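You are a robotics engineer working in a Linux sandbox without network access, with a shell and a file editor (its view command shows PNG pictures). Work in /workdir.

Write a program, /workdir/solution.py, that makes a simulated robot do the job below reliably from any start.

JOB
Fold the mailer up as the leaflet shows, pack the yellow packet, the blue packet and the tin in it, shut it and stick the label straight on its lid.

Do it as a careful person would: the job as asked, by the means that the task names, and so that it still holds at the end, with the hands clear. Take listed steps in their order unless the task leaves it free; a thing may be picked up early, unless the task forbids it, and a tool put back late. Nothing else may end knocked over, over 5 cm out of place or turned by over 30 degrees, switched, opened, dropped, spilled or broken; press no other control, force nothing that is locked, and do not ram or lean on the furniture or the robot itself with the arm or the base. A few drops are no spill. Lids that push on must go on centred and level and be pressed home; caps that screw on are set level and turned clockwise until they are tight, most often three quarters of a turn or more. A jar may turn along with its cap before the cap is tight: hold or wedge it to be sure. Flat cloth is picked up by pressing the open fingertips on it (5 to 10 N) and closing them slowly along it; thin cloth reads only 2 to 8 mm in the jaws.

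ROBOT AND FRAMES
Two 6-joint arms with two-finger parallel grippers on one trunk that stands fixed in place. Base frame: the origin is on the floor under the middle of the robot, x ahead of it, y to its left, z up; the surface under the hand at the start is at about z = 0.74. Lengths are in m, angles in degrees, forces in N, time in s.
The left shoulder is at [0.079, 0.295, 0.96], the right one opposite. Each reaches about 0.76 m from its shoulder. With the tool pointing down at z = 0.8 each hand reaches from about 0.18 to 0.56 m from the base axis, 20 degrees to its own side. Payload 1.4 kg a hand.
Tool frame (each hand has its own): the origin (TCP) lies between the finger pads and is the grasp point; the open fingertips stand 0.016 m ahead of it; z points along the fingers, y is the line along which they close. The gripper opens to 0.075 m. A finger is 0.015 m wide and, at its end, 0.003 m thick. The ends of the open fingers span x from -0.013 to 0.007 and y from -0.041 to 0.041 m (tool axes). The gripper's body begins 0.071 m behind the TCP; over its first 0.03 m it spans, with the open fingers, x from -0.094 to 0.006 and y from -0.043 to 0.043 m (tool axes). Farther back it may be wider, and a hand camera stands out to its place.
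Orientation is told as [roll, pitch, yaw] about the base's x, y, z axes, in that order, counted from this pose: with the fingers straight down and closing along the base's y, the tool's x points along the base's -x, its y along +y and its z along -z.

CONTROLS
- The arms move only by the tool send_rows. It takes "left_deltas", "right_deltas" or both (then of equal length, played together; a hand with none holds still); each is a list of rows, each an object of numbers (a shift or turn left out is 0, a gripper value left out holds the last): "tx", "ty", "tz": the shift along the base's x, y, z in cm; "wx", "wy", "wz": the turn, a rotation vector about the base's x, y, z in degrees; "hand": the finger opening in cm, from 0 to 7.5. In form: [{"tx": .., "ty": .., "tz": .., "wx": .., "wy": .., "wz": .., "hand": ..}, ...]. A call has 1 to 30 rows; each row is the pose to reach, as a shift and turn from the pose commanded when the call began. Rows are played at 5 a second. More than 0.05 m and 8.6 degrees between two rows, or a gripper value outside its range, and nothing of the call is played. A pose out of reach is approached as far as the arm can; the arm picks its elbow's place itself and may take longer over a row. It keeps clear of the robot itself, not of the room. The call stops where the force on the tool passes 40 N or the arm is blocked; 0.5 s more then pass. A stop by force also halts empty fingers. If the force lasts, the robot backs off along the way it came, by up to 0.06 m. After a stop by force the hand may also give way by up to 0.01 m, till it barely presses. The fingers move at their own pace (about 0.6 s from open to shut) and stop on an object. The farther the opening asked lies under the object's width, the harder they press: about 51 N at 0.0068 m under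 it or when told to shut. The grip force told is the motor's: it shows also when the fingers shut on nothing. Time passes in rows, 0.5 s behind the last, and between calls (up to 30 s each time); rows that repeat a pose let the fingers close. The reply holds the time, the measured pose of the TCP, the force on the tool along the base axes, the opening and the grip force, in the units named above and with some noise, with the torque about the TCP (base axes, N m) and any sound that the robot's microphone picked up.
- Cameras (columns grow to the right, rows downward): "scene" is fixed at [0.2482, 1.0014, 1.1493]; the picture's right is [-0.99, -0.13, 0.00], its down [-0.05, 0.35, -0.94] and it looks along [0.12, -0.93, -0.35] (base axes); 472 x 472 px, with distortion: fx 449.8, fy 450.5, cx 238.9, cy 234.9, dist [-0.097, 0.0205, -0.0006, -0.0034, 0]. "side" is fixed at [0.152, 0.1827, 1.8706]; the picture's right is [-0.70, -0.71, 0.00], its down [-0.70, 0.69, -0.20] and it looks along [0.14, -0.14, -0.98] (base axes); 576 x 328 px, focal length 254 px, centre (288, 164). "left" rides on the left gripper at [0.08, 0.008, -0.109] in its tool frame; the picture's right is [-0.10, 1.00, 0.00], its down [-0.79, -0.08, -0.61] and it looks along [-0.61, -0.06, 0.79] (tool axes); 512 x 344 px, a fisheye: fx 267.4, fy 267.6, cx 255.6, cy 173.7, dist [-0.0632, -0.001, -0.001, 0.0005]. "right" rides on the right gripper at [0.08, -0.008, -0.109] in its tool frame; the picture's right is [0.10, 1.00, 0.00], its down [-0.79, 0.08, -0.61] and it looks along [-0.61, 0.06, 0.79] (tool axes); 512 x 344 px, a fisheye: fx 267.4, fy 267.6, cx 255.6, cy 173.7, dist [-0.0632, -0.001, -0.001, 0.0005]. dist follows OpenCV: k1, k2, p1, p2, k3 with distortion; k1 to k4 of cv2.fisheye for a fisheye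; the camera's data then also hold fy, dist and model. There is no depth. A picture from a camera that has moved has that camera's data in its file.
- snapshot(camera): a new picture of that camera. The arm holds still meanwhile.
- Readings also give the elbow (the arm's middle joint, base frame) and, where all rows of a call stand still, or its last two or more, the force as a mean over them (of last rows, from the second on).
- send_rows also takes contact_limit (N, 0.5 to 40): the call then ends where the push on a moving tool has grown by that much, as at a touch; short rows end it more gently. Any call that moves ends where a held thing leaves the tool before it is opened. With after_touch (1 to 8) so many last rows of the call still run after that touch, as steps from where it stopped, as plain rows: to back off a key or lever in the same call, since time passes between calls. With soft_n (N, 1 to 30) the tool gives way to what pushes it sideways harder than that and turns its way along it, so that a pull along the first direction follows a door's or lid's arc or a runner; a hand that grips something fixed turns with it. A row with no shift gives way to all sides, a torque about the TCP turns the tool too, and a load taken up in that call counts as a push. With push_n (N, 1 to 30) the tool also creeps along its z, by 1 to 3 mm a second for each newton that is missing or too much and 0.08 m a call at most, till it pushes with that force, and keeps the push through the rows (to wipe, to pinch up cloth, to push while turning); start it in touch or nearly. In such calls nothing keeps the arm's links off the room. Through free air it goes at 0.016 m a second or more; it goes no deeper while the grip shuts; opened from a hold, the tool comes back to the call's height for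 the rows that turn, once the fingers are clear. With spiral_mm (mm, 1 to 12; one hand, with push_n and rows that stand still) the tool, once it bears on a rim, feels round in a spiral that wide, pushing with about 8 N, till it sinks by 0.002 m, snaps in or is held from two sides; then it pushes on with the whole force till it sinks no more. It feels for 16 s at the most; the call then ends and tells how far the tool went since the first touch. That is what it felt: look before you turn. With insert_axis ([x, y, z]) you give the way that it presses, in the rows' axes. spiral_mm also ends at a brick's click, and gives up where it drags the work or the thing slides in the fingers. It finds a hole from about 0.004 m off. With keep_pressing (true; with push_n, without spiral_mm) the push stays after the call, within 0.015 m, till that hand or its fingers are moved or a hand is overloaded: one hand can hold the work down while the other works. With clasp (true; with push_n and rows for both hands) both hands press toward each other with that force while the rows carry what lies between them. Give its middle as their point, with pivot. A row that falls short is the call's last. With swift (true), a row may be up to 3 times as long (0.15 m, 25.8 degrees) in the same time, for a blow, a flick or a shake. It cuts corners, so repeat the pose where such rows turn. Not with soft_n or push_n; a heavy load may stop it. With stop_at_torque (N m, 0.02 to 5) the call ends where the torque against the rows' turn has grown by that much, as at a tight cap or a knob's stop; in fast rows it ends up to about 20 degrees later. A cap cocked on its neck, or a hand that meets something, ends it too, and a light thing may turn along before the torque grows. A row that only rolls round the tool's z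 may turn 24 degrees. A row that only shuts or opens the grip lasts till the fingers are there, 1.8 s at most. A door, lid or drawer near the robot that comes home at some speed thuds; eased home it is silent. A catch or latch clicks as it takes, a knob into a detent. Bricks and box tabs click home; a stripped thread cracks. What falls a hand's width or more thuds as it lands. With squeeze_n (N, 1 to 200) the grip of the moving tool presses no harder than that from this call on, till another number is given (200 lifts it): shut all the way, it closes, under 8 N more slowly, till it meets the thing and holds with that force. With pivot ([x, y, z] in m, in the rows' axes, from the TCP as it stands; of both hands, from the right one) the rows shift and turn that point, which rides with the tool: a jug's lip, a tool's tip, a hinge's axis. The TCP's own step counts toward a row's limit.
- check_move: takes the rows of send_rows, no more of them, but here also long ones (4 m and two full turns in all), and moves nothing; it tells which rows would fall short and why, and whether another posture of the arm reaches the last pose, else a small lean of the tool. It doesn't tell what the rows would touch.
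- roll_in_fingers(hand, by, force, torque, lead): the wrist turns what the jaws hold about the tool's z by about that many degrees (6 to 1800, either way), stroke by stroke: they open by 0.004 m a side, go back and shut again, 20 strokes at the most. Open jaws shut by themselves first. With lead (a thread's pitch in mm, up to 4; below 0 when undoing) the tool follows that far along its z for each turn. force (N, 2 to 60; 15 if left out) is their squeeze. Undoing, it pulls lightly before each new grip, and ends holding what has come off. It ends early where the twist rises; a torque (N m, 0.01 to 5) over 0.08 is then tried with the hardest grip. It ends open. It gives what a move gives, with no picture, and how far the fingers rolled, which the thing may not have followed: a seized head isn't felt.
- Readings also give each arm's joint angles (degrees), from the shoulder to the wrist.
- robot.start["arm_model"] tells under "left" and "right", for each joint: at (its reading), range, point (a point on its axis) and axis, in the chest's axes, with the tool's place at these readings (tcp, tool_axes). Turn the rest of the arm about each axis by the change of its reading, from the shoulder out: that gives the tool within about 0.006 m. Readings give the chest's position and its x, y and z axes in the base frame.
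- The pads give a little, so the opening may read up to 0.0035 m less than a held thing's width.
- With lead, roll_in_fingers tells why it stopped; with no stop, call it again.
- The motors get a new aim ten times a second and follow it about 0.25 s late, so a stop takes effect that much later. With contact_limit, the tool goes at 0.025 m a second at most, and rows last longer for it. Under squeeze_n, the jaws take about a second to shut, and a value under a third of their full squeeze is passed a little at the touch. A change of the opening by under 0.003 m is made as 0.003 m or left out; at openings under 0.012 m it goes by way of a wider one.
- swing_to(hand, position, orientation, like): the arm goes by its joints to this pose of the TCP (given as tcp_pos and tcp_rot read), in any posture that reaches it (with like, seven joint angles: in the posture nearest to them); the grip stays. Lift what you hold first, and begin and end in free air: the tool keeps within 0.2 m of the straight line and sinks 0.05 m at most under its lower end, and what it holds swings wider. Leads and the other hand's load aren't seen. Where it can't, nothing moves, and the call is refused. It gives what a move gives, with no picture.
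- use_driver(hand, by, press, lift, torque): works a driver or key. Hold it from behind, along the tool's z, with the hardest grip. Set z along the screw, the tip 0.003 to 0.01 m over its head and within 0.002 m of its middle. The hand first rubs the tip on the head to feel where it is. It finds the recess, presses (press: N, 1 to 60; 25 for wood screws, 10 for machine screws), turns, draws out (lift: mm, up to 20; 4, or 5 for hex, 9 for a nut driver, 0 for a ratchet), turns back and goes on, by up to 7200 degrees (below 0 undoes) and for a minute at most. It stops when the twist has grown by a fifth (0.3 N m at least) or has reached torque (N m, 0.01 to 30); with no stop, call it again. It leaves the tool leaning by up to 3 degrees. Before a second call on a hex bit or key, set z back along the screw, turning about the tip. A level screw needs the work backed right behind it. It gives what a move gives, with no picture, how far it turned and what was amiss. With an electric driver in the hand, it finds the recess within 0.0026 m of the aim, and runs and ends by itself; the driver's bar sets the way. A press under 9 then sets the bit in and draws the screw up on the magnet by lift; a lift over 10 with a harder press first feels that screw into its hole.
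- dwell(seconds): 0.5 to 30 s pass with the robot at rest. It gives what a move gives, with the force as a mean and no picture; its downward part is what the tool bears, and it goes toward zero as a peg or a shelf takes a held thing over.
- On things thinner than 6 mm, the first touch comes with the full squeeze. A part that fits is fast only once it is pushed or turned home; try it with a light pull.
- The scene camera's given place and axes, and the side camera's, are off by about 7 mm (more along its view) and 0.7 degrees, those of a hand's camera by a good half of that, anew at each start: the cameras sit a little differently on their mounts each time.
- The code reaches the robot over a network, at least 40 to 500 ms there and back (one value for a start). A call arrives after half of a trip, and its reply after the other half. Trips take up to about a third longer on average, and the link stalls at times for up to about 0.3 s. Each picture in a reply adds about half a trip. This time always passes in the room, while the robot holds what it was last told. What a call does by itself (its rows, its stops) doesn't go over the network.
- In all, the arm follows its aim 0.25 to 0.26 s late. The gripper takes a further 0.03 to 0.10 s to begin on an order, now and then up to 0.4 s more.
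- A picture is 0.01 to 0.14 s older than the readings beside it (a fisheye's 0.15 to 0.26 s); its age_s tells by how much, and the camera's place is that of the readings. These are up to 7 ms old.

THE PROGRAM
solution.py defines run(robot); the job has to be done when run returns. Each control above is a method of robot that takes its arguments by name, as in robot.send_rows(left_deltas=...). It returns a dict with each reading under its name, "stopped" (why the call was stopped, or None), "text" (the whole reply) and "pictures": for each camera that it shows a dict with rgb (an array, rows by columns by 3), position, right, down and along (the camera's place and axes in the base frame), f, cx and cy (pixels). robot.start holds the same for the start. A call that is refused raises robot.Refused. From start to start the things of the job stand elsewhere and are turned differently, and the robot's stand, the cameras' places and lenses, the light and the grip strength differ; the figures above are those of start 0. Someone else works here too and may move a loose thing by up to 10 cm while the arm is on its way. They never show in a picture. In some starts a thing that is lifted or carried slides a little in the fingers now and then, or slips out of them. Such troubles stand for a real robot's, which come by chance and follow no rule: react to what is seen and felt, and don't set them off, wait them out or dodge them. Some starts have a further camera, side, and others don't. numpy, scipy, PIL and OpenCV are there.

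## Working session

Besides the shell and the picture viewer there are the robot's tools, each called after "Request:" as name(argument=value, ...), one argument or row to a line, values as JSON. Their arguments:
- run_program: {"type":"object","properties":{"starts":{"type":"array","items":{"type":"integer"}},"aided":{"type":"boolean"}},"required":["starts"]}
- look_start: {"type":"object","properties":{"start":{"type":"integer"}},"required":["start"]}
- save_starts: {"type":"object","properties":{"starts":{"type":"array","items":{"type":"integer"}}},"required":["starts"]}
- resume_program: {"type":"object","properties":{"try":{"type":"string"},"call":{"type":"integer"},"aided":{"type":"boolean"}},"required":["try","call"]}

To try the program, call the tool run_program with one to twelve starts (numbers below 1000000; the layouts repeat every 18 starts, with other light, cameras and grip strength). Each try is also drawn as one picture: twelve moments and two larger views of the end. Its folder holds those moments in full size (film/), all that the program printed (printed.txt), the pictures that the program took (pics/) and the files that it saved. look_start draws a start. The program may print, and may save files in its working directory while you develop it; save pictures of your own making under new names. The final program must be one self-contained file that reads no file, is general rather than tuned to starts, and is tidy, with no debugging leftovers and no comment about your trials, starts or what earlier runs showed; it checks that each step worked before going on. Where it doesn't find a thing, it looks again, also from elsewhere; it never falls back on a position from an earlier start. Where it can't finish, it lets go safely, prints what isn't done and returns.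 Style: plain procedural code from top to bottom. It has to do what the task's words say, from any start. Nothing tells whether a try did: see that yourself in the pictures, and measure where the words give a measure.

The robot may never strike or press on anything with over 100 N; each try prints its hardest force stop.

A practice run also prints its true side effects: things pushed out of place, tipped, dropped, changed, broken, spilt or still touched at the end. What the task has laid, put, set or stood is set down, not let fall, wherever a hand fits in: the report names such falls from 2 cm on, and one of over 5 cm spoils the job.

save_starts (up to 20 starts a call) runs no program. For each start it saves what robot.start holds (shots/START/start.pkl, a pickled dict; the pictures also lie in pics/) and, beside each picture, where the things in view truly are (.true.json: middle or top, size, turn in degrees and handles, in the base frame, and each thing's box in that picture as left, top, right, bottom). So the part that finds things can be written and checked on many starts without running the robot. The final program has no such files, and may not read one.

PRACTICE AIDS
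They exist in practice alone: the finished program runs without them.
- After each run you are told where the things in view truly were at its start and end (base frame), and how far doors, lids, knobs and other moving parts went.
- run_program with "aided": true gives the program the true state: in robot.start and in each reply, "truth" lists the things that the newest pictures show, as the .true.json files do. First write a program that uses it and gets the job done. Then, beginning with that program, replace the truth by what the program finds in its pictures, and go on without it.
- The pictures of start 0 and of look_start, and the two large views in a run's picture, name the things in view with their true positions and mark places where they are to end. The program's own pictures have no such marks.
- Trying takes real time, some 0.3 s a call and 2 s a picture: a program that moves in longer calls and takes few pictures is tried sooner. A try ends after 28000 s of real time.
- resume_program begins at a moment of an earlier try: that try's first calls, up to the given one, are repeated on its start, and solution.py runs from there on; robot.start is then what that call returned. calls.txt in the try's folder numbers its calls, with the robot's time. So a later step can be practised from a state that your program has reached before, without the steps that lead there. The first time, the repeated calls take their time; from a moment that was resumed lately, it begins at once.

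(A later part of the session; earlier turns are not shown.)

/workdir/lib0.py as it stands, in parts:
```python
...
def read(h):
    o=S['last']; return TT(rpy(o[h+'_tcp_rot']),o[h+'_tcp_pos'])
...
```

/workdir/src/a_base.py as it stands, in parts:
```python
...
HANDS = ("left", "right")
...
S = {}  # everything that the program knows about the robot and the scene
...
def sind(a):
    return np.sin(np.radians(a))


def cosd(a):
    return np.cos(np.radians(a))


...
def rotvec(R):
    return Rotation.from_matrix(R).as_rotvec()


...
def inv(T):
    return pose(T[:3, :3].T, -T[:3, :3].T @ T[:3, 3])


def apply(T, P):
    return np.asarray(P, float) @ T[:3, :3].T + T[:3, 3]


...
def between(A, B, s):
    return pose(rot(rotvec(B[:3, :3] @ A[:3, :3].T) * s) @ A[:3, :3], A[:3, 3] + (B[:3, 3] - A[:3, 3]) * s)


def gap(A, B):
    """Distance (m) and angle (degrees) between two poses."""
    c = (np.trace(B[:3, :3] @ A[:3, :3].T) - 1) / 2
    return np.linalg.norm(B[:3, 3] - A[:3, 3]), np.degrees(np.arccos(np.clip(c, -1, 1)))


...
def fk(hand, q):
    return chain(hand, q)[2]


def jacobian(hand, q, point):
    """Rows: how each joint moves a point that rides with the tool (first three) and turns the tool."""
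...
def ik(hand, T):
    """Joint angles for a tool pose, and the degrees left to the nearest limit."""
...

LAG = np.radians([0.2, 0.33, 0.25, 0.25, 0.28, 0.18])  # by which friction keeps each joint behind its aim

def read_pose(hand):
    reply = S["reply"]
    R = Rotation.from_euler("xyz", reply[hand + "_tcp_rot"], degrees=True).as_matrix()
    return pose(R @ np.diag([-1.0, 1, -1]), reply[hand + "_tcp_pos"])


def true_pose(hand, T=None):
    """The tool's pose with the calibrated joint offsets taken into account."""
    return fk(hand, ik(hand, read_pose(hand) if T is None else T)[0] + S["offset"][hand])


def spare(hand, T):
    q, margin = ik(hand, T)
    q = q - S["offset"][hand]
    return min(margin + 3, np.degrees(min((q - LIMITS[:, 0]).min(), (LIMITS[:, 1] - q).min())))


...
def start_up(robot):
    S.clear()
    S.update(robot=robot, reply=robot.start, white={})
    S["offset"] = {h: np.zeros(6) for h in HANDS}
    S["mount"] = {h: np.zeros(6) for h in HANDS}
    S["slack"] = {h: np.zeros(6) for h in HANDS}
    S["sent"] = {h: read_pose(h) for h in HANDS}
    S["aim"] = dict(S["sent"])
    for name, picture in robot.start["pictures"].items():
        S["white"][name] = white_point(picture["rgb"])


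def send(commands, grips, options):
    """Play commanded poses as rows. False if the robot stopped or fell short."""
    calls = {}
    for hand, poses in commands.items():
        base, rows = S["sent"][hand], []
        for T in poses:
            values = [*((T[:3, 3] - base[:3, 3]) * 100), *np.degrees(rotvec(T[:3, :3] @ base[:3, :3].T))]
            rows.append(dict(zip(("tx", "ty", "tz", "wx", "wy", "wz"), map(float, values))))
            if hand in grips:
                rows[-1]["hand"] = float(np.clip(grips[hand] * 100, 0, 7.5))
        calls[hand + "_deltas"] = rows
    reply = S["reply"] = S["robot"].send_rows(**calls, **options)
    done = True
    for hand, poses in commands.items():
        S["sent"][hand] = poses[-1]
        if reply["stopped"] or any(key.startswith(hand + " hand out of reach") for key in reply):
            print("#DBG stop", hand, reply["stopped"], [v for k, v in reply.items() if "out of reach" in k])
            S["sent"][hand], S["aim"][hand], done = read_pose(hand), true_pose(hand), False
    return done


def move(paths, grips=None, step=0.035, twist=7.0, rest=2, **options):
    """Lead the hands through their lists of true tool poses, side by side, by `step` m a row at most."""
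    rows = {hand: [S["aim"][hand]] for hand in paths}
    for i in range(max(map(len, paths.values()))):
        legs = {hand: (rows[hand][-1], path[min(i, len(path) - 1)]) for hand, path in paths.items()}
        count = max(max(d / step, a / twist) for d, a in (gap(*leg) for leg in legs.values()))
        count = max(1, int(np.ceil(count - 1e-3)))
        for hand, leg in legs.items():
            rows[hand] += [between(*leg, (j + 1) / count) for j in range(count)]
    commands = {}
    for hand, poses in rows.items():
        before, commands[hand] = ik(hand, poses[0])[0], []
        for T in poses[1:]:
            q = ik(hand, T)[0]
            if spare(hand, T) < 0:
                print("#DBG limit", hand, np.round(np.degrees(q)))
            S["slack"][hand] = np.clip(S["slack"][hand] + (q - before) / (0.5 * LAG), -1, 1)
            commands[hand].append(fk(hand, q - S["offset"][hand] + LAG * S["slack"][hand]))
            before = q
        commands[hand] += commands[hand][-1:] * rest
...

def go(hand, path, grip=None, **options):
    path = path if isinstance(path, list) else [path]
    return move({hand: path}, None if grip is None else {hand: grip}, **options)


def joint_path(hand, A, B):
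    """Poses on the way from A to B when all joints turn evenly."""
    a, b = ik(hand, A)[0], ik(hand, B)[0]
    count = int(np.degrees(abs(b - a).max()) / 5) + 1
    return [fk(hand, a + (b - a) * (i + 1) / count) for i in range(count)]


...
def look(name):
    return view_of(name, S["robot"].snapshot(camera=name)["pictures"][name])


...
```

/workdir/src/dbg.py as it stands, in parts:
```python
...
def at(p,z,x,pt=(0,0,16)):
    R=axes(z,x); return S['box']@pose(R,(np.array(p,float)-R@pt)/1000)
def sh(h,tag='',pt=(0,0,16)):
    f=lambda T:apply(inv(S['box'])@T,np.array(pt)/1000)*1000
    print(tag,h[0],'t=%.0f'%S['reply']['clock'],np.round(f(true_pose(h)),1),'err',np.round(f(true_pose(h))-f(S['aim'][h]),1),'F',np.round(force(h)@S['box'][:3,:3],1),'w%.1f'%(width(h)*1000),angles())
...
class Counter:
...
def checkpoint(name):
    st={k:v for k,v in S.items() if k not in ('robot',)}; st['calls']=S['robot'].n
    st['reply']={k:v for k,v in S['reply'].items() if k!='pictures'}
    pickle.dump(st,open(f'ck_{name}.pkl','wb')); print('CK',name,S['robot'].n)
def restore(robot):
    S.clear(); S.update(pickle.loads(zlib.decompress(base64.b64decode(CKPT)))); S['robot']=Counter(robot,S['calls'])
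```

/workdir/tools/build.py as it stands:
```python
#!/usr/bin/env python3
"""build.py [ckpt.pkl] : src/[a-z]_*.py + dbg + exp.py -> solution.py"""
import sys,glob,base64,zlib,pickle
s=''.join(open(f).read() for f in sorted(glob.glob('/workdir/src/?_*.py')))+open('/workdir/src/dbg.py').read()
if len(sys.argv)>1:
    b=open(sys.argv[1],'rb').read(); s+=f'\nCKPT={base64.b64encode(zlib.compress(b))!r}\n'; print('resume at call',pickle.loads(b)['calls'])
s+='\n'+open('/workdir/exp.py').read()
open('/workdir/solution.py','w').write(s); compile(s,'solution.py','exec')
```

View /workdir/start0/pics/000_scene.png

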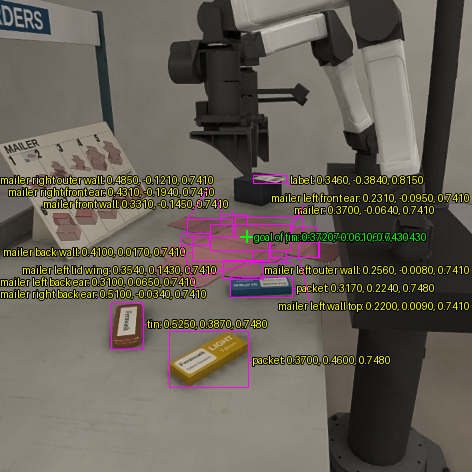

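```bash
cd /workdir
python3 - <<'E'
import re
s=open('src/a_base.py').read()
a=s.index('def send(commands'); b=s.index('def go(hand')
new='''def send(commands, grips, options):
    """Play commanded poses as rows. False if the robot stopped or fell short."""
    calls = {}
    for hand, poses in commands.items():
        base, rows = S["sent"][hand], []
        for T in poses:
            values = [*((T[:3, 3] - base[:3, 3]) * 100), *np.degrees(rotvec(T[:3, :3] @ base[:3, :3].T))]
            rows.append(dict(zip(("tx", "ty", "tz", "wx", "wy", "wz"), map(float, values))))
            if hand in grips:
                rows[-1]["hand"] = float(np.clip(grips[hand] * 100, 0, 7.5))
        calls[hand + "_deltas"] = rows
    reply = S["reply"] = S["robot"].send_rows(**calls, **options)
    done = True
    for hand in HANDS:
        if hand in commands:
            S["sent"][hand] = commands[hand][-1]
        if reply["stopped"] or any(key.startswith(hand + " hand out of reach") for key in reply):
            print("#DBG stop", hand, reply["stopped"], [v for k, v in reply.items() if "out of reach" in k])
            S["sent"][hand], S["aim"][hand], S["push"][hand], done = read_pose(hand), true_pose(hand), np.zeros(3), False
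    return done


def command(hand, T, push):
    """The pose to ask for so that the tool comes to T and presses there with the force `push`."""
    q = ik(hand, T)[0]
    bend = jacobian(hand, q, apply(T, S["tip"][hand]))[:, :3] @ push / STIFFNESS
    return fk(hand, q - S["offset"][hand] + LAG * S["slack"][hand] + bend)


def move(paths, grips=None, step=0.035, twist=7.0, rest=2, **options):
    """Lead the hands side by side through their waypoints: true tool poses, or (pose, force to press with)."""
    rows = {hand: [(S["aim"][hand], S["push"][hand])] for hand in paths}
    for i in range(max(map(len, paths.values()))):
        legs, count = {}, 1
        for hand, path in paths.items():
            end = path[min(i, len(path) - 1)]
            legs[hand] = (*rows[hand][-1], *(end if isinstance(end, tuple) else (end, np.zeros(3))))
            A, f, B, g = legs[hand]
            d, a = gap(A, B)
            far, round_ = gap(command(hand, A, f), command(hand, B, g))
            count = max(count, int(np.ceil(max(d / step, a / twist, far / 0.04, round_ / 7.2, np.linalg.norm(g - f) / 3) - 1e-3)))
        for hand, (A, f, B, g) in legs.items():
            rows[hand] += [(between(A, B, s), f + (g - f) * s) for s in np.arange(1, count + 1) / count]
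    commands = {}
    for hand, poses in rows.items():
        before, commands[hand] = ik(hand, poses[0][0])[0], []
        for T, push in poses[1:]:
            q = ik(hand, T)[0]
            if spare(hand, T) < 0:
                print("#DBG limit", hand, np.round(np.degrees(q)))
            S["slack"][hand] = np.clip(S["slack"][hand] + (q - before) / (0.5 * LAG), -1, 1)
            commands[hand].append(command(hand, T, push))
            before = q
        commands[hand] += commands[hand][-1:] * rest
        S["aim"][hand], S["push"][hand] = poses[-1]
    for i in range(0, len(commands[hand]), 30):
        if not send({h: c[i:i + 30] for h, c in commands.items()}, grips or {}, options):
            return False
    return True


'''
s=s[:a]+new+s[b:]
s=s.replace('''LAG = np.radians(''','''STIFFNESS = np.array([80.0, 80, 80, 10, 10, 10])  # N m per radian
LAG = np.radians(''')
s=s.replace('''    S["sent"] = {h: read_pose(h) for h in HANDS}
''','''    S["push"] = {h: np.zeros(3) for h in HANDS}
    S["tip"] = {h: np.array([0, 0, 0.016]) for h in HANDS}
    S["sent"] = {h: read_pose(h) for h in HANDS}
''')
open('src/a_base.py','w').write(s)
d=open('src/dbg.py').read()
d=d.replace("S['robot']=Counter(robot,S['calls'])","S['robot']=Counter(robot,S['calls'])\n    S.setdefault('push',{h:np.zeros(3) for h in HANDS}); S.setdefault('tip',{h:np.array([0,0,.016]) for h in HANDS})")
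d+='''
def FB(*f): return S['box'][:3,:3]@np.array(f,float)
'''
open('src/dbg.py','w').write(d)
E
cat > exp.py <<'E'
def run(robot):
    restore(robot)
    D=[-sind(25),0,-cosd(25)]; X=[1,0,0]
    H=lambda z:at([110,0,z],D,X)
    pt=(0,38,16); tilt=20
    Z=[0,sind(tilt),-cosd(tilt)]; XL=[1,0,0]
    if (at([0,0,0],Z,XL,(0,-38,16))[2,3]>at([0,0,0],Z,XL,pt)[2,3]): pt=(0,-38,16)
    P=lambda y,z:at([-30,y,z],Z,XL,pt)
    print(pt,spare('right',H(3)),spare('left',P(-130,0)),spare('left',P(-40,60)))
    S['tip']['left']=np.array(pt)/1000
    move({'right':joint_path('right',S['aim']['right'],H(80)),'left':joint_path('left',S['aim']['left'],P(-132,80))},{'right':0})
    move({'right':[H(10)],'left':[P(-131,10)]},step=0.015)
    move({'right':[H(3),(H(3),FB(0,0,-3))],'left':[P(-131,0),(P(-131,0),FB(0,0,-2))]},step=0.003); sh('right'); sh('left',pt=pt)
    go('right',(H(3),FB(0,0,-15))); sh('right')
    checkpoint('b')
    z0=apply(inv(S['box'])@true_pose('left'),np.array(pt)/1000)[2]*1000
    go('left',(P(-126,z0),FB(0,2,-1)),step=0.003); sh('left',pt=pt)
    go('left',(P(-126,z0),FB(0,5,-1)),step=0.003); sh('left',pt=pt)
    look('left')
    for a in (0,4,10,20,30,45,60,75):
        go('left',(P(-54-72*cosd(a),z0+72*sind(a)),FB(0,5*cosd(a),-5*sind(a))),step=0.005); sh('left',str(a),pt=pt)
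    look('left')
    go('left',[(P(-54-72*cosd(a),z0+72*sind(a))),P(-150,60)],step=0.01); sh('left',str(a),pt=pt); sh('right')
    robot.dwell(seconds=5); look('left')
    go('left',P(-150,70)); sh('left',pt=pt)
E
python3 tools/build.py runs/006_start15/ck_cal.pkl
```

```text
resume at call 42
```

Request:
resume_program(
  try="006_start15",
  call=42,
  aided=true,
)

```text
start 15: the program ran to its end; ended at 155 s after 20 calls; force stops 0; side effects: refill right side is still touched; picture: runs/009_start15/film.png
truly, at the start (base frame, m): mailer middle [0.491, 0.023, 0.741], turned -130.0 degrees; packet middle [0.343, 0.178, 0.748], turned 168.0 degrees; mailer inside top [0.494, 0.021, 0.743], turned -130.0 degrees; packet middle [0.421, 0.365, 0.748], turned 127.0 degrees; tin middle [0.603, 0.302, 0.748], turned 10.0 degrees; label middle [0.566, -0.298, 0.815], turned -123.0 degrees; mailer front wall middle [0.422, 0.081, 0.741], turned to 0.0 degrees (shut 90.0, open 0.0); mailer left front ear middle [0.494, 0.166, 0.741], turned to -0.0 degrees (shut 90.0, open 0.0); mailer right front ear middle [0.351, -0.005, 0.741], turned to -0.0 degrees (shut 90.0, open 0.0); mailer right inner wall middle [0.359, -0.135, 0.741], turned to 0.0 degrees (shut 90.0, open 0.0); mailer right wall top middle [0.384, -0.105, 0.741], turned to 0.0 degrees (shut 90.0, open 0.0); mailer right outer wall middle [0.41, -0.075, 0.741], turned to -0.0 degrees (shut 90.0, open 0.0); mailer left outer wall middle [0.573, 0.121, 0.741], turned to -0.0 degrees (shut 90.0, open 0.0); mailer left wall top middle [0.598, 0.152, 0.741], turned to 0.0 degrees (shut 90.0, open 0.0); mailer left inner wall middle [0.623, 0.182, 0.741], turned to 0.0 degrees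 (shut 90.0, open 0.0); mailer right back ear middle [0.488, -0.119, 0.741], turned to 0.0 degrees (shut 90.0, open 0.0)
truly, at the end (base frame, m): mailer middle [0.497, 0.018, 0.741], turned -133.0 degrees; packet middle [0.343, 0.178, 0.748], turned 168.0 degrees; mailer inside top [0.5, 0.015, 0.743], turned -133.0 degrees; packet middle [0.421, 0.365, 0.748], turned 127.0 degrees; tin middle [0.603, 0.302, 0.748], turned 10.0 degrees; label middle [0.566, -0.298, 0.815], turned -123.0 degrees; mailer right outer wall middle [0.411, -0.075, 0.741], turned to -0.0 degrees (shut 90.0, open 0.0); mailer right wall top middle [0.384, -0.105, 0.741], turned to 0.2 degrees (shut 90.0, open 0.0); mailer right front ear middle [0.356, -0.003, 0.742], turned to 0.1 degrees (shut 90.0, open 0.0); mailer right back ear middle [0.487, -0.124, 0.742], turned to 0.1 degrees (shut 90.0, open 0.0); mailer right inner wall middle [0.357, -0.133, 0.742], turned to -0.0 degrees (shut 90.0, open 0.0); mailer front wall middle [0.431, 0.079, 0.742], turned to 0.6 degrees (shut 90.0, open 0.0); mailer left front ear middle [0.508, 0.16, 0.742], turned to -0.0 degrees (shut 90.0, open 0.0); mailer back wall middle [0.564, -0.044, 0.742], turned to 0.0 degrees (shut 90.0, open 0.0); mailer right lid wing middle [0.556, -0.182, 0.742], turned to 0.1 degrees (shut 90.0, open 0.0); mailer left outer wall middle [0.584, 0.112, 0.742], turned to -0.0 degrees (shut 90.0, open 0.0)
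truly, parts that move: mailer front wall turns from 90 (shut) to 0 (open) degrees: 0 at the start, 0 to 0.8 on the way, 0.6 at the end; mailer left front ear turns from 90 (shut) to 0 (open) degrees: -0 at the start, -0 to -0 on the way, -0 at the end; mailer right front ear turns from 90 (shut) to 0 (open) degrees: -0 at the start, -0 to 0.1 on the way, 0.1 at the end; mailer right inner wall turns from 90 (shut) to 0 (open) degrees: 0 at the start, 0 to 0 on the way, -0 at the end; mailer right wall top turns from 90 (shut) to 0 (open) degrees: 0 at the start, 0 to 0.2 on the way, 0.2 at the end; mailer right outer wall turns from 90 (shut) to 0 (open) degrees: -0 at the start, -0 to 0.1 on the way, -0 at the end; mailer left outer wall turns from 90 (shut) to 0 (open) degrees: -0 at the start, -0 to -0 on the way, -0 at the end; mailer left wall top turns from 90 (shut) to 0 (open) degrees: 0 at the start, 0 to 0 on the way, 0 at the end
(0, 38, 16) 69.13039426056419 50.20430503844249 46.3125528075397
 r t=125 [111.   -2.2   4.3] err [ 1.  -2.2  1.3] F [ 0.4 -0.1  5.3] w0.0  | [0.491, 0.023, 0.741] -130.0 t0
 l t=125 [ -27.5 -132.    -1.3] err [ 2.5 -1.  -1.3] F [-0.5  0.1  4.4] w75.0  | [0.491, 0.023, 0.741] -130.0 t0
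 r t=127 [113.   -3.2   2.5] err [ 3.  -3.2 -0.5] F [ 0.4  0.8 18.1] w0.0  | [0.491, 0.023, 0.741] -130.0 t0
CK b 46
 l t=129 [ -28.4 -125.2   -1.3] err [1.6 0.8 0. ] F [ 0.  -3.1  0.6] w75.0  | [0.491, 0.023, 0.741] -130.0 t0
 l t=130 [ -31.3 -118.1    0.8] err [-1.3  7.9  2.2] F [-0.2 -4.8 -0.5] w75.0 fw=1 | [0.495, 0.02, 0.742] -132.0 t0
0 l t=132 [ -31.8 -116.8    1.1] err [-1.8  9.2  2.5] F [-1.3 -3.2 -0. ] w75.0 fw=1 | [0.496, 0.019, 0.742] -132.0 t0
4 l t=133 [-36.7 -96.3  15.8] err [-6.7 29.5 12.1] F [-0.8  0.3 -0.8] w75.0 fw=1 | [0.497, 0.018, 0.741] -133.0 t0
10 l t=135 [-37.1 -88.   24.8] err [-7.1 36.9 13.6] F [-0.  -0.1 -0.9] w75.0 fw=1 | [0.497, 0.018, 0.741] -133.0 t0
20 l t=136 [-36.3 -86.8  34.4] err [-6.3 34.9 11.1] F [-0.1  0.4 -1.2] w75.0 fw=1 | [0.497, 0.018, 0.741] -133.0 t0
30 l t=138 [-35.6 -86.7  42.3] err [-5.6 29.7  7.6] F [-0.2  0.1 -0.6] w75.0 fw=1 | [0.497, 0.018, 0.741] -133.0 t0
45 l t=140 [-34.5 -84.3  53.1] err [-4.5 20.6  3.6] F [ 0.6 -2.5 -0. ] w75.0 fw=1 | [0.497, 0.018, 0.741] -133.0 t0
60 l t=142 [-32.3 -81.9  54.1] err [-2.3  8.1 -6.9] F [ 0.4 -1.9  0.2] w75.0 fw=1 | [0.497, 0.018, 0.741] -133.0 t0
75 l t=144 [-30.5 -76.5  55.7] err [ -0.5  -3.8 -12.5] F [ 1.  -2.3  0.3] w75.0 fw=1 | [0.497, 0.018, 0.741] -133.0 t0
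75 l t=147 [ -29.3 -151.4   59.6] err [ 0.7 -1.4 -0.4] F [-0.5  1.6 -0.4] w75.0 fw=1 | [0.497, 0.018, 0.741] -133.0 t0
 r t=147 [112.7  -1.6   2.7] err [ 2.7 -1.6 -0.3] F [ 0.4 -0.  17.5] w0.0 fw=1 | [0.497, 0.018, 0.741] -133.0 t0
 l t=155 [ -29.4 -150.8   69.4] err [ 0.6 -0.8 -0.6] F [ 0.2  0.7 -1.2] w75.0 fw=1 | [0.497, 0.018, 0.741] -133.0 t0
```

```bash
cd /workdir; cat > exp.py <<'E'
def run(robot):
    restore(robot)
    D=[-sind(25),0,-cosd(25)]; X=[1,0,0]
    H=lambda z:at([30,40,z],D,X)
    pt=(0,38,16); tilt=20
    Z=[0,sind(tilt),-cosd(tilt)]; XL=[1,0,0]
    P=lambda y,z:at([28,y,z],Z,XL,pt)
    print(pt,spare('right',H(3)),spare('left',P(-130,0)),spare('left',P(-40,60)))
    S['tip']['left']=np.array(pt)/1000
    move({'right':joint_path('right',S['aim']['right'],H(80)),'left':joint_path('left',S['aim']['left'],P(-132,80))},{'right':0})
    move({'right':[H(10)],'left':[P(-131,10)]},step=0.015)
    move({'right':[H(3),(H(3),FB(0,0,-3))],'left':[P(-131,0),(P(-131,0),FB(0,0,-1))]},step=0.003); sh('right'); sh('left',pt=pt)
    go('right',(H(3),FB(0,0,-15))); sh('right')
    checkpoint('b')
    z0=apply(inv(S['box'])@true_pose('left'),np.array(pt)/1000)[2]*1000
    go('left',(P(-126,z0),FB(0,2,-1)),step=0.003); sh('left',pt=pt)
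    go('left',(P(-126,z0),FB(0,5,-2)),step=0.003); sh('left',pt=pt)
    for a in (0,4,10,20,30,45,60,75):
        go('left',(P(-54-72*cosd(a),z0+72*sind(a)),FB(0,5*cosd(a),-5*sind(a))),step=0.005); sh('left',str(a),pt=pt)
    look('left')
    go('left',[(P(-54-72*cosd(a),z0+72*sind(a))),P(-150,60)],step=0.01); sh('left',str(a),pt=pt); sh('right')
    robot.dwell(seconds=5); look('left')
    go('left',P(-150,70)); sh('left',pt=pt)
E
python3 tools/build.py runs/006_start15/ck_cal.pkl
```

```text
resume at call 42
```

Request:
resume_program(
  try="006_start15",
  call=42,
  aided=true,
)

```text
start 15: the program ran to its end; ended at 157 s after 20 calls; force stops 0; side effects: refill is still touched; picture: runs/010_start15/film.png
truly, at the start (base frame, m): mailer middle [0.491, 0.023, 0.741], turned -130.0 degrees; packet middle [0.343, 0.178, 0.748], turned 168.0 degrees; mailer inside top [0.494, 0.021, 0.743], turned -130.0 degrees; packet middle [0.421, 0.365, 0.748], turned 127.0 degrees; tin middle [0.603, 0.302, 0.748], turned 10.0 degrees; label middle [0.566, -0.298, 0.815], turned -123.0 degrees; mailer front wall middle [0.422, 0.081, 0.741], turned to 0.0 degrees (shut 90.0, open 0.0); mailer left front ear middle [0.494, 0.166, 0.741], turned to -0.0 degrees (shut 90.0, open 0.0); mailer right front ear middle [0.351, -0.005, 0.741], turned to -0.0 degrees (shut 90.0, open 0.0); mailer right inner wall middle [0.359, -0.135, 0.741], turned to 0.0 degrees (shut 90.0, open 0.0); mailer right wall top middle [0.384, -0.105, 0.741], turned to 0.0 degrees (shut 90.0, open 0.0); mailer right outer wall middle [0.41, -0.075, 0.741], turned to -0.0 degrees (shut 90.0, open 0.0); mailer left outer wall middle [0.573, 0.121, 0.741], turned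 to -0.0 degrees (shut 90.0, open 0.0); mailer left wall top middle [0.598, 0.152, 0.741], turned to 0.0 degrees (shut 90.0, open 0.0); mailer left inner wall middle [0.623, 0.182, 0.741], turned to 0.0 degrees (shut 90.0, open 0.0); mailer right back ear middle [0.488, -0.119, 0.741], turned to 0.0 degrees (shut 90.0, open 0.0)
truly, at the end (base frame, m): mailer middle [0.492, 0.023, 0.741], turned -130.0 degrees; packet middle [0.343, 0.178, 0.748], turned 168.0 degrees; mailer inside top [0.495, 0.021, 0.743], turned -130.0 degrees; packet middle [0.421, 0.365, 0.748], turned 127.0 degrees; tin middle [0.603, 0.302, 0.748], turned 10.0 degrees; label middle [0.566, -0.298, 0.815], turned -123.0 degrees; mailer back wall middle [0.561, -0.035, 0.741], turned to 0.0 degrees (shut 90.0, open 0.0); mailer right back ear middle [0.489, -0.12, 0.742], turned to 0.0 degrees (shut 90.0, open 0.0); mailer right outer wall middle [0.41, -0.075, 0.742], turned to 0.0 degrees (shut 90.0, open 0.0); mailer front wall middle [0.422, 0.081, 0.742], turned to 0.6 degrees (shut 90.0, open 0.0); mailer right front ear middle [0.352, -0.005, 0.742], turned to 0.0 degrees (shut 90.0, open 0.0); mailer right wall top middle [0.384, -0.105, 0.742], turned to -0.0 degrees (shut 90.0, open 0.0); mailer lid middle [0.629, -0.092, 0.742], turned to -0.0 degrees (shut 90.0, open 0.0); mailer right lid wing middle [0.561, -0.173, 0.741], turned to 0.0 degrees (shut 90.0, open 0.0); mailer left back ear middle [0.631, 0.052, 0.742], turned to 0.0 degrees (shut 90.0, open 0.0); mailer left outer wall middle [0.573, 0.121, 0.742], turned to 0.0 degrees (shut 90.0, open 0.0)
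truly, parts that move: mailer front wall turns from 90 (shut) to 0 (open) degrees: 0 at the start, 0 to 2 on the way, 0.6 at the end; mailer left front ear turns from 90 (shut) to 0 (open) degrees: -0 at the start, -0 to -0 on the way, -0 at the end; mailer right front ear turns from 90 (shut) to 0 (open) degrees: -0 at the start, -0 to -0 on the way, 0 at the end; mailer right inner wall turns from 90 (shut) to 0 (open) degrees: 0 at the start, 0 to 0 on the way, 0 at the end; mailer right wall top turns from 90 (shut) to 0 (open) degrees: 0 at the start, 0 to 0 on the way, -0 at the end; mailer right outer wall turns from 90 (shut) to 0 (open) degrees: -0 at the start, -0 to -0 on the way, 0 at the end; mailer left outer wall turns from 90 (shut) to 0 (open) degrees: -0 at the start, -0 to -0 on the way, 0 at the end; mailer left wall top turns from 90 (shut) to 0 (open) degrees: 0 at the start, 0 to 0 on the way, 0 at the end
(0, 38, 16) 46.275159518559896 42.278797351792434 39.770461237922596
 r t=127 [31.1 37.2  4.7] err [ 1.1 -2.8  1.7] F [ 0.8 -0.   4. ] w0.0  | [0.491, 0.023, 0.741] -130.0 t0
 l t=127 [  30.  -132.6   -1. ] err [ 2.  -1.6 -1. ] F [-0.5 -0.8  3.7] w75.0  | [0.491, 0.023, 0.741] -130.0 t0
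 r t=129 [33.3 36.7  2.4] err [ 3.3 -3.3 -0.6] F [-0.2 -0.1 16.7] w0.0  | [0.491, 0.023, 0.741] -130.0 t0
CK b 47
 l t=131 [  29.  -125.    -0.9] err [1.  1.  0.2] F [ 0.7 -5.   2.5] w75.0  | [0.491, 0.023, 0.741] -130.0 t0
 l t=132 [  29.3 -123.9   -0.6] err [1.3 2.1 0.5] F [ 0.1 -4.9  2.9] w75.0  | [0.491, 0.023, 0.741] -130.0 t0
0 l t=134 [  29.5 -123.6   -0.4] err [1.5 2.4 0.7] F [-0.1 -4.7 -0.4] w75.0  | [0.491, 0.023, 0.741] -130.0 t0
4 l t=135 [  29.4 -123.6    2.4] err [ 1.4  2.2 -1.5] F [-0.  -4.4 -2.2] w75.0 fw=2 | [0.492, 0.023, 0.741] -130.0 t0
10 l t=137 [ 21.4 -90.3  24.7] err [-6.6 34.6 13.3] F [-0.2 -1.1 -1. ] w75.0 fw=1 | [0.492, 0.023, 0.741] -130.0 t0
20 l t=138 [ 21.9 -85.5  34.3] err [-6.1 36.2 10.8] F [ 0.1 -0.9 -0.4] w75.0 fw=1 | [0.492, 0.023, 0.741] -130.0 t0
30 l t=140 [ 22.6 -85.8  43. ] err [-5.4 30.6  8.1] F [ 0.1 -1.1 -0.3] w75.0 fw=1 | [0.492, 0.023, 0.741] -130.0 t0
45 l t=142 [ 23.2 -83.3  54.3] err [-4.8 21.7  4.5] F [-0.1 -1.5 -0.2] w75.0 fw=1 | [0.492, 0.023, 0.741] -130.0 t0
60 l t=144 [ 24.8 -83.2  55. ] err [-3.2  6.8 -6.3] F [ 0.5 -1.9  0.4] w75.0 fw=1 | [0.492, 0.023, 0.741] -130.0 t0
75 l t=146 [ 25.2 -77.5  56.1] err [ -2.8  -4.8 -12.3] F [ 0.3 -2.5 -0.1] w75.0 fw=1 | [0.492, 0.023, 0.741] -130.0 t0
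75 l t=149 [  28.  -150.1   59. ] err [ 0.  -0.1 -1. ] F [-0.3  1.8 -0.4] w75.0 fw=1 | [0.492, 0.023, 0.741] -130.0 t0
 r t=149 [33.3 36.8  2.4] err [ 3.3 -3.2 -0.6] F [ 0.1  0.  16.5] w0.0 fw=1 | [0.492, 0.023, 0.741] -130.0 t0
 l t=157 [  27.7 -149.2   70. ] err [-0.3  0.8  0. ] F [ 0.2 -0.1 -1. ] w75.0 fw=1 | [0.492, 0.023, 0.741] -130.0 t0
```

```bash
cd /workdir; cat > exp.py <<'E'
def fw():
    return [x['now'] for x in S['truth'] if x['name']=='mailer front wall']
def run(robot):
    restore(robot)
    pt=(0,38,16); XL=[1,0,0]
    go('right',(S['aim']['right'],FB(0,0,-22)))
    for tilt,F in ((20,10),(5,10),(40,10)):
        Z=[0,sind(tilt),-cosd(tilt)]
        P=lambda y,z:at([28,y,z],Z,XL,pt)
        go('left',[P(-135,15)],step=0.01)
        go('left',[P(-130,0),(P(-130,0),FB(0,0,-1))],step=0.003)
        z0=apply(inv(S['box'])@true_pose('left'),np.array(pt)/1000)[2]*1000
        go('left',[(P(-125,z0),FB(0,2,-2)),(P(-124,z0),FB(0,F,-2))],step=0.003); sh('left',f'{tilt} {F}',pt=pt)
        y0=apply(inv(S['box'])@true_pose('left'),np.array(pt)/1000)[1]*1000
        for a in (2,4,6,10,15,20,30):
            go('left',(P(y0+72-72*cosd(a),z0+72*sind(a)),FB(0,F*cosd(a),-F*sind(a))),step=0.005,rest=1); sh('left',f'{a} {fw()}',pt=pt)
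            if apply(inv(S['box'])@true_pose('left'),np.array(pt)/1000)[1]*1000>y0+72-72*cosd(a)+10: break
        go('left',[P(y0+72-72*cosd(a),z0+72*sind(a)+5),P(-150,40)],step=0.01); print(fw())
        if fw()[0]>5: break
E
python3 tools/build.py runs/010_start15/ck_b.pkl
```

```text
resume at call 47
```

Request:
resume_program(
  try="010_start15",
  call=47,
  aided=true,
)

```text
start 15: the program ran to its end; ended at 171 s after 28 calls; force stops 0; side effects: refill is still touched; picture: runs/011_start15/film.png
truly, at the start (base frame, m): mailer middle [0.491, 0.023, 0.741], turned -130.0 degrees; packet middle [0.343, 0.178, 0.748], turned 168.0 degrees; mailer inside top [0.494, 0.021, 0.743], turned -130.0 degrees; packet middle [0.421, 0.365, 0.748], turned 127.0 degrees; tin middle [0.603, 0.302, 0.748], turned 10.0 degrees; label middle [0.566, -0.298, 0.815], turned -123.0 degrees; mailer front wall middle [0.422, 0.081, 0.741], turned to 0.0 degrees (shut 90.0, open 0.0); mailer left front ear middle [0.494, 0.166, 0.741], turned to -0.0 degrees (shut 90.0, open 0.0); mailer right front ear middle [0.351, -0.005, 0.741], turned to -0.0 degrees (shut 90.0, open 0.0); mailer right inner wall middle [0.359, -0.135, 0.741], turned to 0.0 degrees (shut 90.0, open 0.0); mailer right wall top middle [0.384, -0.105, 0.741], turned to 0.0 degrees (shut 90.0, open 0.0); mailer right outer wall middle [0.41, -0.075, 0.741], turned to -0.0 degrees (shut 90.0, open 0.0); mailer left outer wall middle [0.573, 0.121, 0.741], turned to -0.0 degrees (shut 90.0, open 0.0); mailer left wall top middle [0.598, 0.152, 0.741], turned to 0.0 degrees (shut 90.0, open 0.0); mailer left inner wall middle [0.623, 0.182, 0.741], turned to 0.0 degrees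 (shut 90.0, open 0.0); mailer right back ear middle [0.488, -0.119, 0.741], turned to 0.0 degrees (shut 90.0, open 0.0)
truly, at the end (base frame, m): mailer middle [0.494, 0.021, 0.741], turned -130.0 degrees; packet middle [0.343, 0.178, 0.748], turned 168.0 degrees; mailer inside top [0.497, 0.019, 0.743], turned -130.0 degrees; packet middle [0.421, 0.365, 0.748], turned 127.0 degrees; tin middle [0.603, 0.302, 0.748], turned 10.0 degrees; label middle [0.566, -0.298, 0.815], turned -123.0 degrees; mailer back wall middle [0.563, -0.037, 0.741], turned to 0.0 degrees (shut 90.0, open 0.0); mailer right back ear middle [0.49, -0.121, 0.742], turned to 0.0 degrees (shut 90.0, open 0.0); mailer front wall middle [0.425, 0.08, 0.742], turned to 0.0 degrees (shut 90.0, open 0.0); mailer right outer wall middle [0.412, -0.076, 0.742], turned to 0.0 degrees (shut 90.0, open 0.0); mailer right front ear middle [0.354, -0.006, 0.742], turned to 0.0 degrees (shut 90.0, open 0.0); mailer right wall top middle [0.386, -0.106, 0.742], turned to -0.0 degrees (shut 90.0, open 0.0); mailer lid middle [0.631, -0.095, 0.742], turned to -0.0 degrees (shut 90.0, open 0.0); mailer right lid wing middle [0.562, -0.175, 0.742], turned to 0.0 degrees (shut 90.0, open 0.0); mailer left back ear middle [0.634, 0.049, 0.742], turned to 0.0 degrees (shut 90.0, open 0.0); mailer left front ear middle [0.498, 0.164, 0.742], turned to 0.0 degrees (shut 90.0, open 0.0)
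truly, parts that move: mailer front wall turns from 90 (shut) to 0 (open) degrees: 0 at the start, 0 to 0.6 on the way, 0 at the end; mailer left front ear turns from 90 (shut) to 0 (open) degrees: -0 at the start, -0 to -0 on the way, 0 at the end; mailer right front ear turns from 90 (shut) to 0 (open) degrees: -0 at the start, -0 to -0 on the way, 0 at the end; mailer right inner wall turns from 90 (shut) to 0 (open) degrees: 0 at the start, 0 to 0 on the way, 0 at the end; mailer right wall top turns from 90 (shut) to 0 (open) degrees: 0 at the start, 0 to 0 on the way, -0 at the end; mailer right outer wall turns from 90 (shut) to 0 (open) degrees: -0 at the start, -0 to 0.1 on the way, 0 at the end; mailer left outer wall turns from 90 (shut) to 0 (open) degrees: -0 at the start, -0 to -0 on the way, -0 at the end; mailer left wall top turns from 90 (shut) to 0 (open) degrees: 0 at the start, 0 to 0 on the way, 0 at the end
 1 (row 1: the arm would meet the other arm; short by 0.015 m and 2.0 degrees)']
30 [0.4] l t=144 [  27.2 -119.6    0.6] err [0. 0. 0.] F [  0.1 -10.7   0. ] w75.0  | [0.493, 0.022, 0.741] -130.0 t0
#DBG stop left None ['row 1 (row 1: the arm would meet the other arm; short by 0.012 m and 0.0 degrees)']
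[0.4]
#DBG stop left None ['row 1 (row 1: the arm would meet the other arm; short by 0.007 m and 0.0 degrees)']
5 10 l t=150 [ 18.5 -64.9  37.3] err [0. 0. 0.] F [-0.7 -6.1  2.7] w74.8  | [0.494, 0.022, 0.741] -130.0 t0
#DBG stop left None ['row 1 (row 1: the arm would meet the other arm; short by 0.021 m and 1.0 degrees)']
2 [0.0] l t=150 [ 18.4 -64.8  37.3] err [0. 0. 0.] F [-0.  -6.5  2.8] w74.8  | [0.494, 0.022, 0.741] -130.0 t0
#DBG stop left None ['row 1 (row 1: the arm would meet the other arm; short by 0.021 m and 1.0 degrees)']
4 [0.0] l t=151 [ 18.5 -64.8  37.3] err [0. 0. 0.] F [ 0.3 -6.1  3.1] w74.8  | [0.494, 0.022, 0.741] -130.0 t0
#DBG stop left None ['row 1 (row 1: the arm would meet the other arm; short by 0.022 m and 1.0 degrees)']
6 [0.0] l t=152 [ 18.5 -64.8  37.3] err [0. 0. 0.] F [-0.  -5.4  3.8] w74.8  | [0.494, 0.022, 0.741] -130.0 t0
#DBG stop left None ['row 1 (row 1: the arm would meet the other arm; short by 0.022 m and 0.0 degrees)']
10 [0.0] l t=153 [ 18.5 -64.8  37.4] err [0. 0. 0.] F [ 0.3 -6.7  2.8] w74.8  | [0.494, 0.022, 0.741] -130.0 t0
#DBG stop left None ['row 1 (row 1: the arm would meet the other arm; short by 0.02 m and 0.0 degrees)']
15 [0.0] l t=154 [ 18.5 -64.8  37.4] err [0. 0. 0.] F [-0.3 -6.8  3.9] w74.8  | [0.494, 0.022, 0.741] -130.0 t0
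#DBG stop left None ['row 1 (row 1: the arm would meet the other arm; short by 0.016 m and 0.0 degrees)']
20 [0.0] l t=155 [ 18.5 -64.6  37.4] err [0. 0. 0.] F [-0.3 -6.8  3.2] w74.8  | [0.494, 0.022, 0.741] -130.0 t0
#DBG stop left None ['row 1 (row 1: the arm would meet the other arm; short by 0.01 m and 1.0 degrees)']
30 [0.0] l t=156 [ 18.5 -64.6  37.4] err [0. 0. 0.] F [-0.7 -7.2  2.7] w74.8  | [0.494, 0.022, 0.741] -130.0 t0
#DBG stop left None ['row 1 (row 1: the arm would meet the other arm; short by 0.008 m and 4.0 degrees)']
[0.0]
40 10 l t=165 [ 12.5 -52.6  42.7] err [-15.5  71.4  41.2] F [ 0.2 -0.5 -0.1] w75.0  | [0.494, 0.022, 0.741] -130.0 t0
#DBG stop left None ['row 5 (row 5: the arm would meet the other arm; short by 0.005 m and 0.0 degrees)']
2 [-0.0] l t=166 [ 13.7 -33.5  48.2] err [0. 0. 0.] F [ 0.8 -5.6  1.5] w75.0  | [0.494, 0.022, 0.741] -130.0 t0
[0.0]
```

```bash
cd /workdir; head -12 runs/011_start15/printed.txt | cut -c1-200; ls runs/010_start15/pics runs/009_start15/pics
```

```text
20 10 l t=137 [  27.1 -120.1    0.6] err [-0.9  3.9  1.7] F [  0.1 -10.5   0. ] w75.0 fw=1 | [0.493, 0.022, 0.741] -130.0 t0
#DBG stop left None ['row 1 (row 1: the arm would meet the other arm; short by 0.007 m and 1.0 degrees)']
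2 [0.4] l t=138 [  27.1 -119.8    0.6] err [0. 0. 0.] F [ -0.  -10.9   0.5] w75.0  | [0.493, 0.022, 0.741] -130.0 t0
#DBG stop left None ['row 1 (row 1: the arm would meet the other arm; short by 0.023 m and 4.0 degrees)']
4 [0.4] l t=139 [  27.1 -119.8    0.5] err [0. 0. 0.] F [ -0.2 -11.7   1.4] w75.0  | [0.493, 0.022, 0.741] -130.0 t0
#DBG stop left None ['row 1 (row 1: the arm would meet the other arm; short by 0.026 m and 5.0 degrees)']
6 [0.4] l t=140 [  27.1 -119.8    0.5] err [0. 0. 0.] F [ -0.2 -11.6   1. ] w75.0  | [0.493, 0.022, 0.741] -130.0 t0
#DBG stop left None ['row 1 (row 1: the arm would meet the other arm; short by 0.026 m and 5.0 degrees)']
10 [0.4] l t=141 [  27.1 -119.8    0.6] err [0. 0. 0.] F [ -0.5 -11.1   0.9] w75.0  | [0.493, 0.022, 0.741] -130.0 t0
#DBG stop left None ['row 1 (row 1: the arm would meet the other arm; short by 0.026 m and 4.0 degrees)']
15 [0.4] l t=142 [  27.2 -119.7    0.6] err [0. 0. 0.] F [ -0.7 -11.    0.2] w75.0  | [0.493, 0.022, 0.741] -130.0 t0
#DBG stop left None ['row 1 (row 1: the arm would meet the other arm; short by 0.021 m and 3.0 degrees)']
runs/009_start15/pics:
069_left.json
069_left.png
080_left.json
080_left.png
084_left.json
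084_left.png

runs/010_start15/pics:
080_left.json
080_left.png
084_left.json
084_left.png
```

View /workdir/runs/011_start15/film.png

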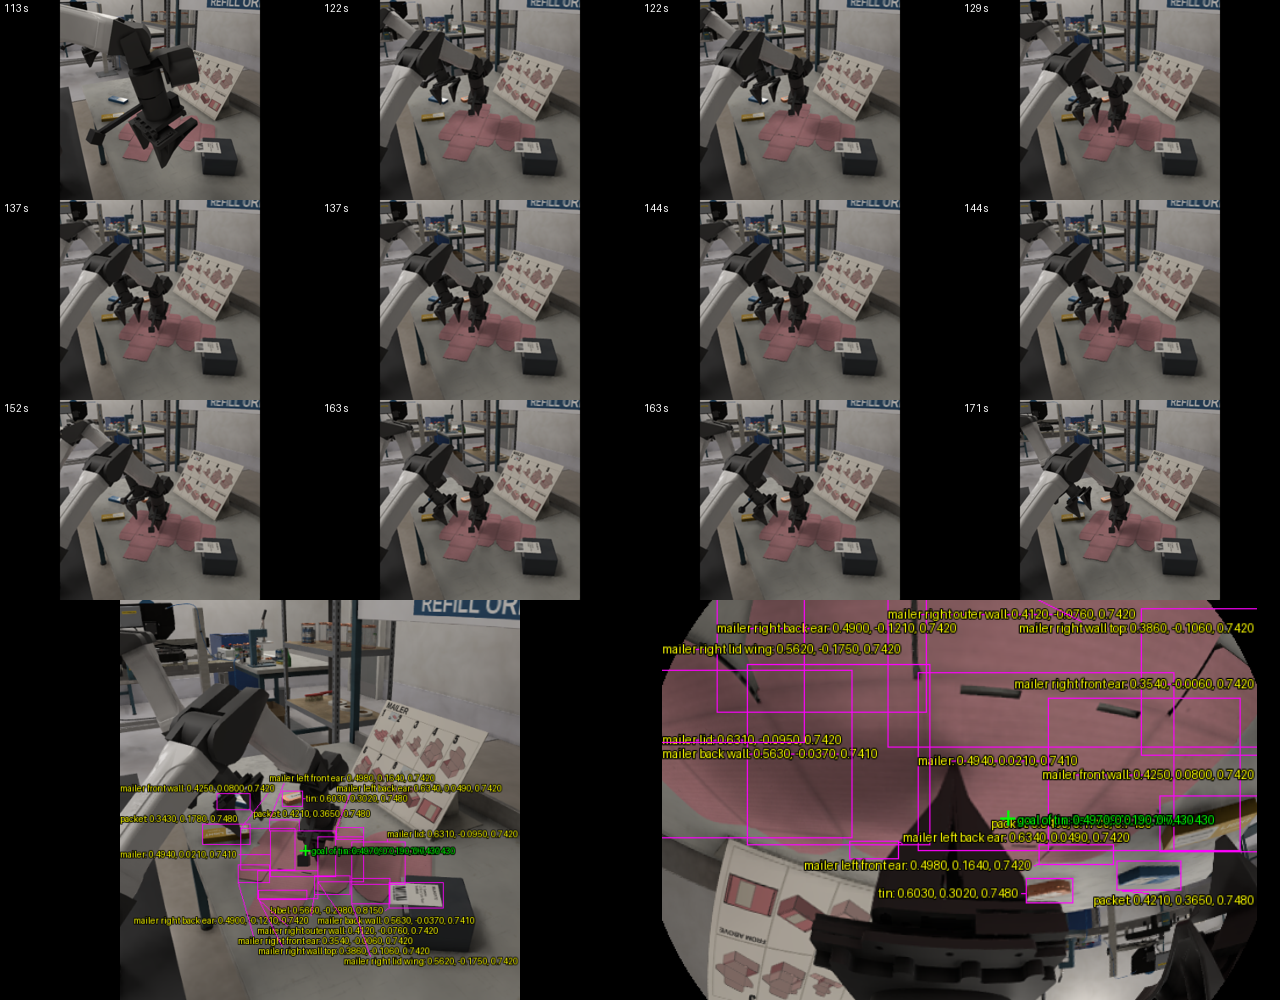

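```bash
cd /workdir
cat > exp.py <<'E'
def fw():
    return [x['now'] for x in S['truth'] if x['name']=='mailer front wall']
def tip(h): return apply(inv(S['box'])@true_pose(h),S['tip'][h])*1000
def run(robot):
    restore(robot)
    pt=(0,38,16); XL=[1,0,0]
    D=[-sind(25),0,-cosd(25)]; X=[1,0,0]
    H=lambda y,z:at([30,y,z],D,X)
    go('right',[H(40,3),H(40,20),H(150,20),H(150,3),(H(150,3),FB(0,0,-22))],step=0.02); sh('right')
    for tilt,F in ((3,8),(20,8),(45,8)):
        Z=[0,sind(tilt),-cosd(tilt)]
        P=lambda y,z:at([28,y,z],Z,XL,pt)
        go('left',[P(-135,15)],step=0.01)
        go('left',[P(-128,0),(P(-128,0),FB(0,0,-1))],step=0.003)
        z0=tip('left')[2]
        go('left',[(P(-124,z0),FB(0,3,-2))],step=0.003); sh('left',f'{tilt} {F}',pt=pt)
        y0=tip('left')[1]
        go('left',[(P(y0,z0),FB(0,F,-2))],step=0.003); sh('left',f'{tilt} {F}',pt=pt)
        y0,z0=tip('left')[1:]
        for a in (0,2,4,6,8,10,15,20,30,45):
            go('left',(P(y0+72-72*cosd(a),z0+72*sind(a)),FB(0,F*cosd(a),-F*sind(a))),step=0.005,rest=3); sh('left',f'{a} {fw()}',pt=pt)
            if tip('left')[1]>y0+72-72*cosd(a)+10: break
        go('left',[P(y0+72-72*cosd(a),z0+72*sind(a)+5),P(-150,40)],step=0.01); print(fw())
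        if fw()[0]>5: break
E
python3 tools/build.py runs/010_start15/ck_b.pkl
```

```text
resume at call 47
```

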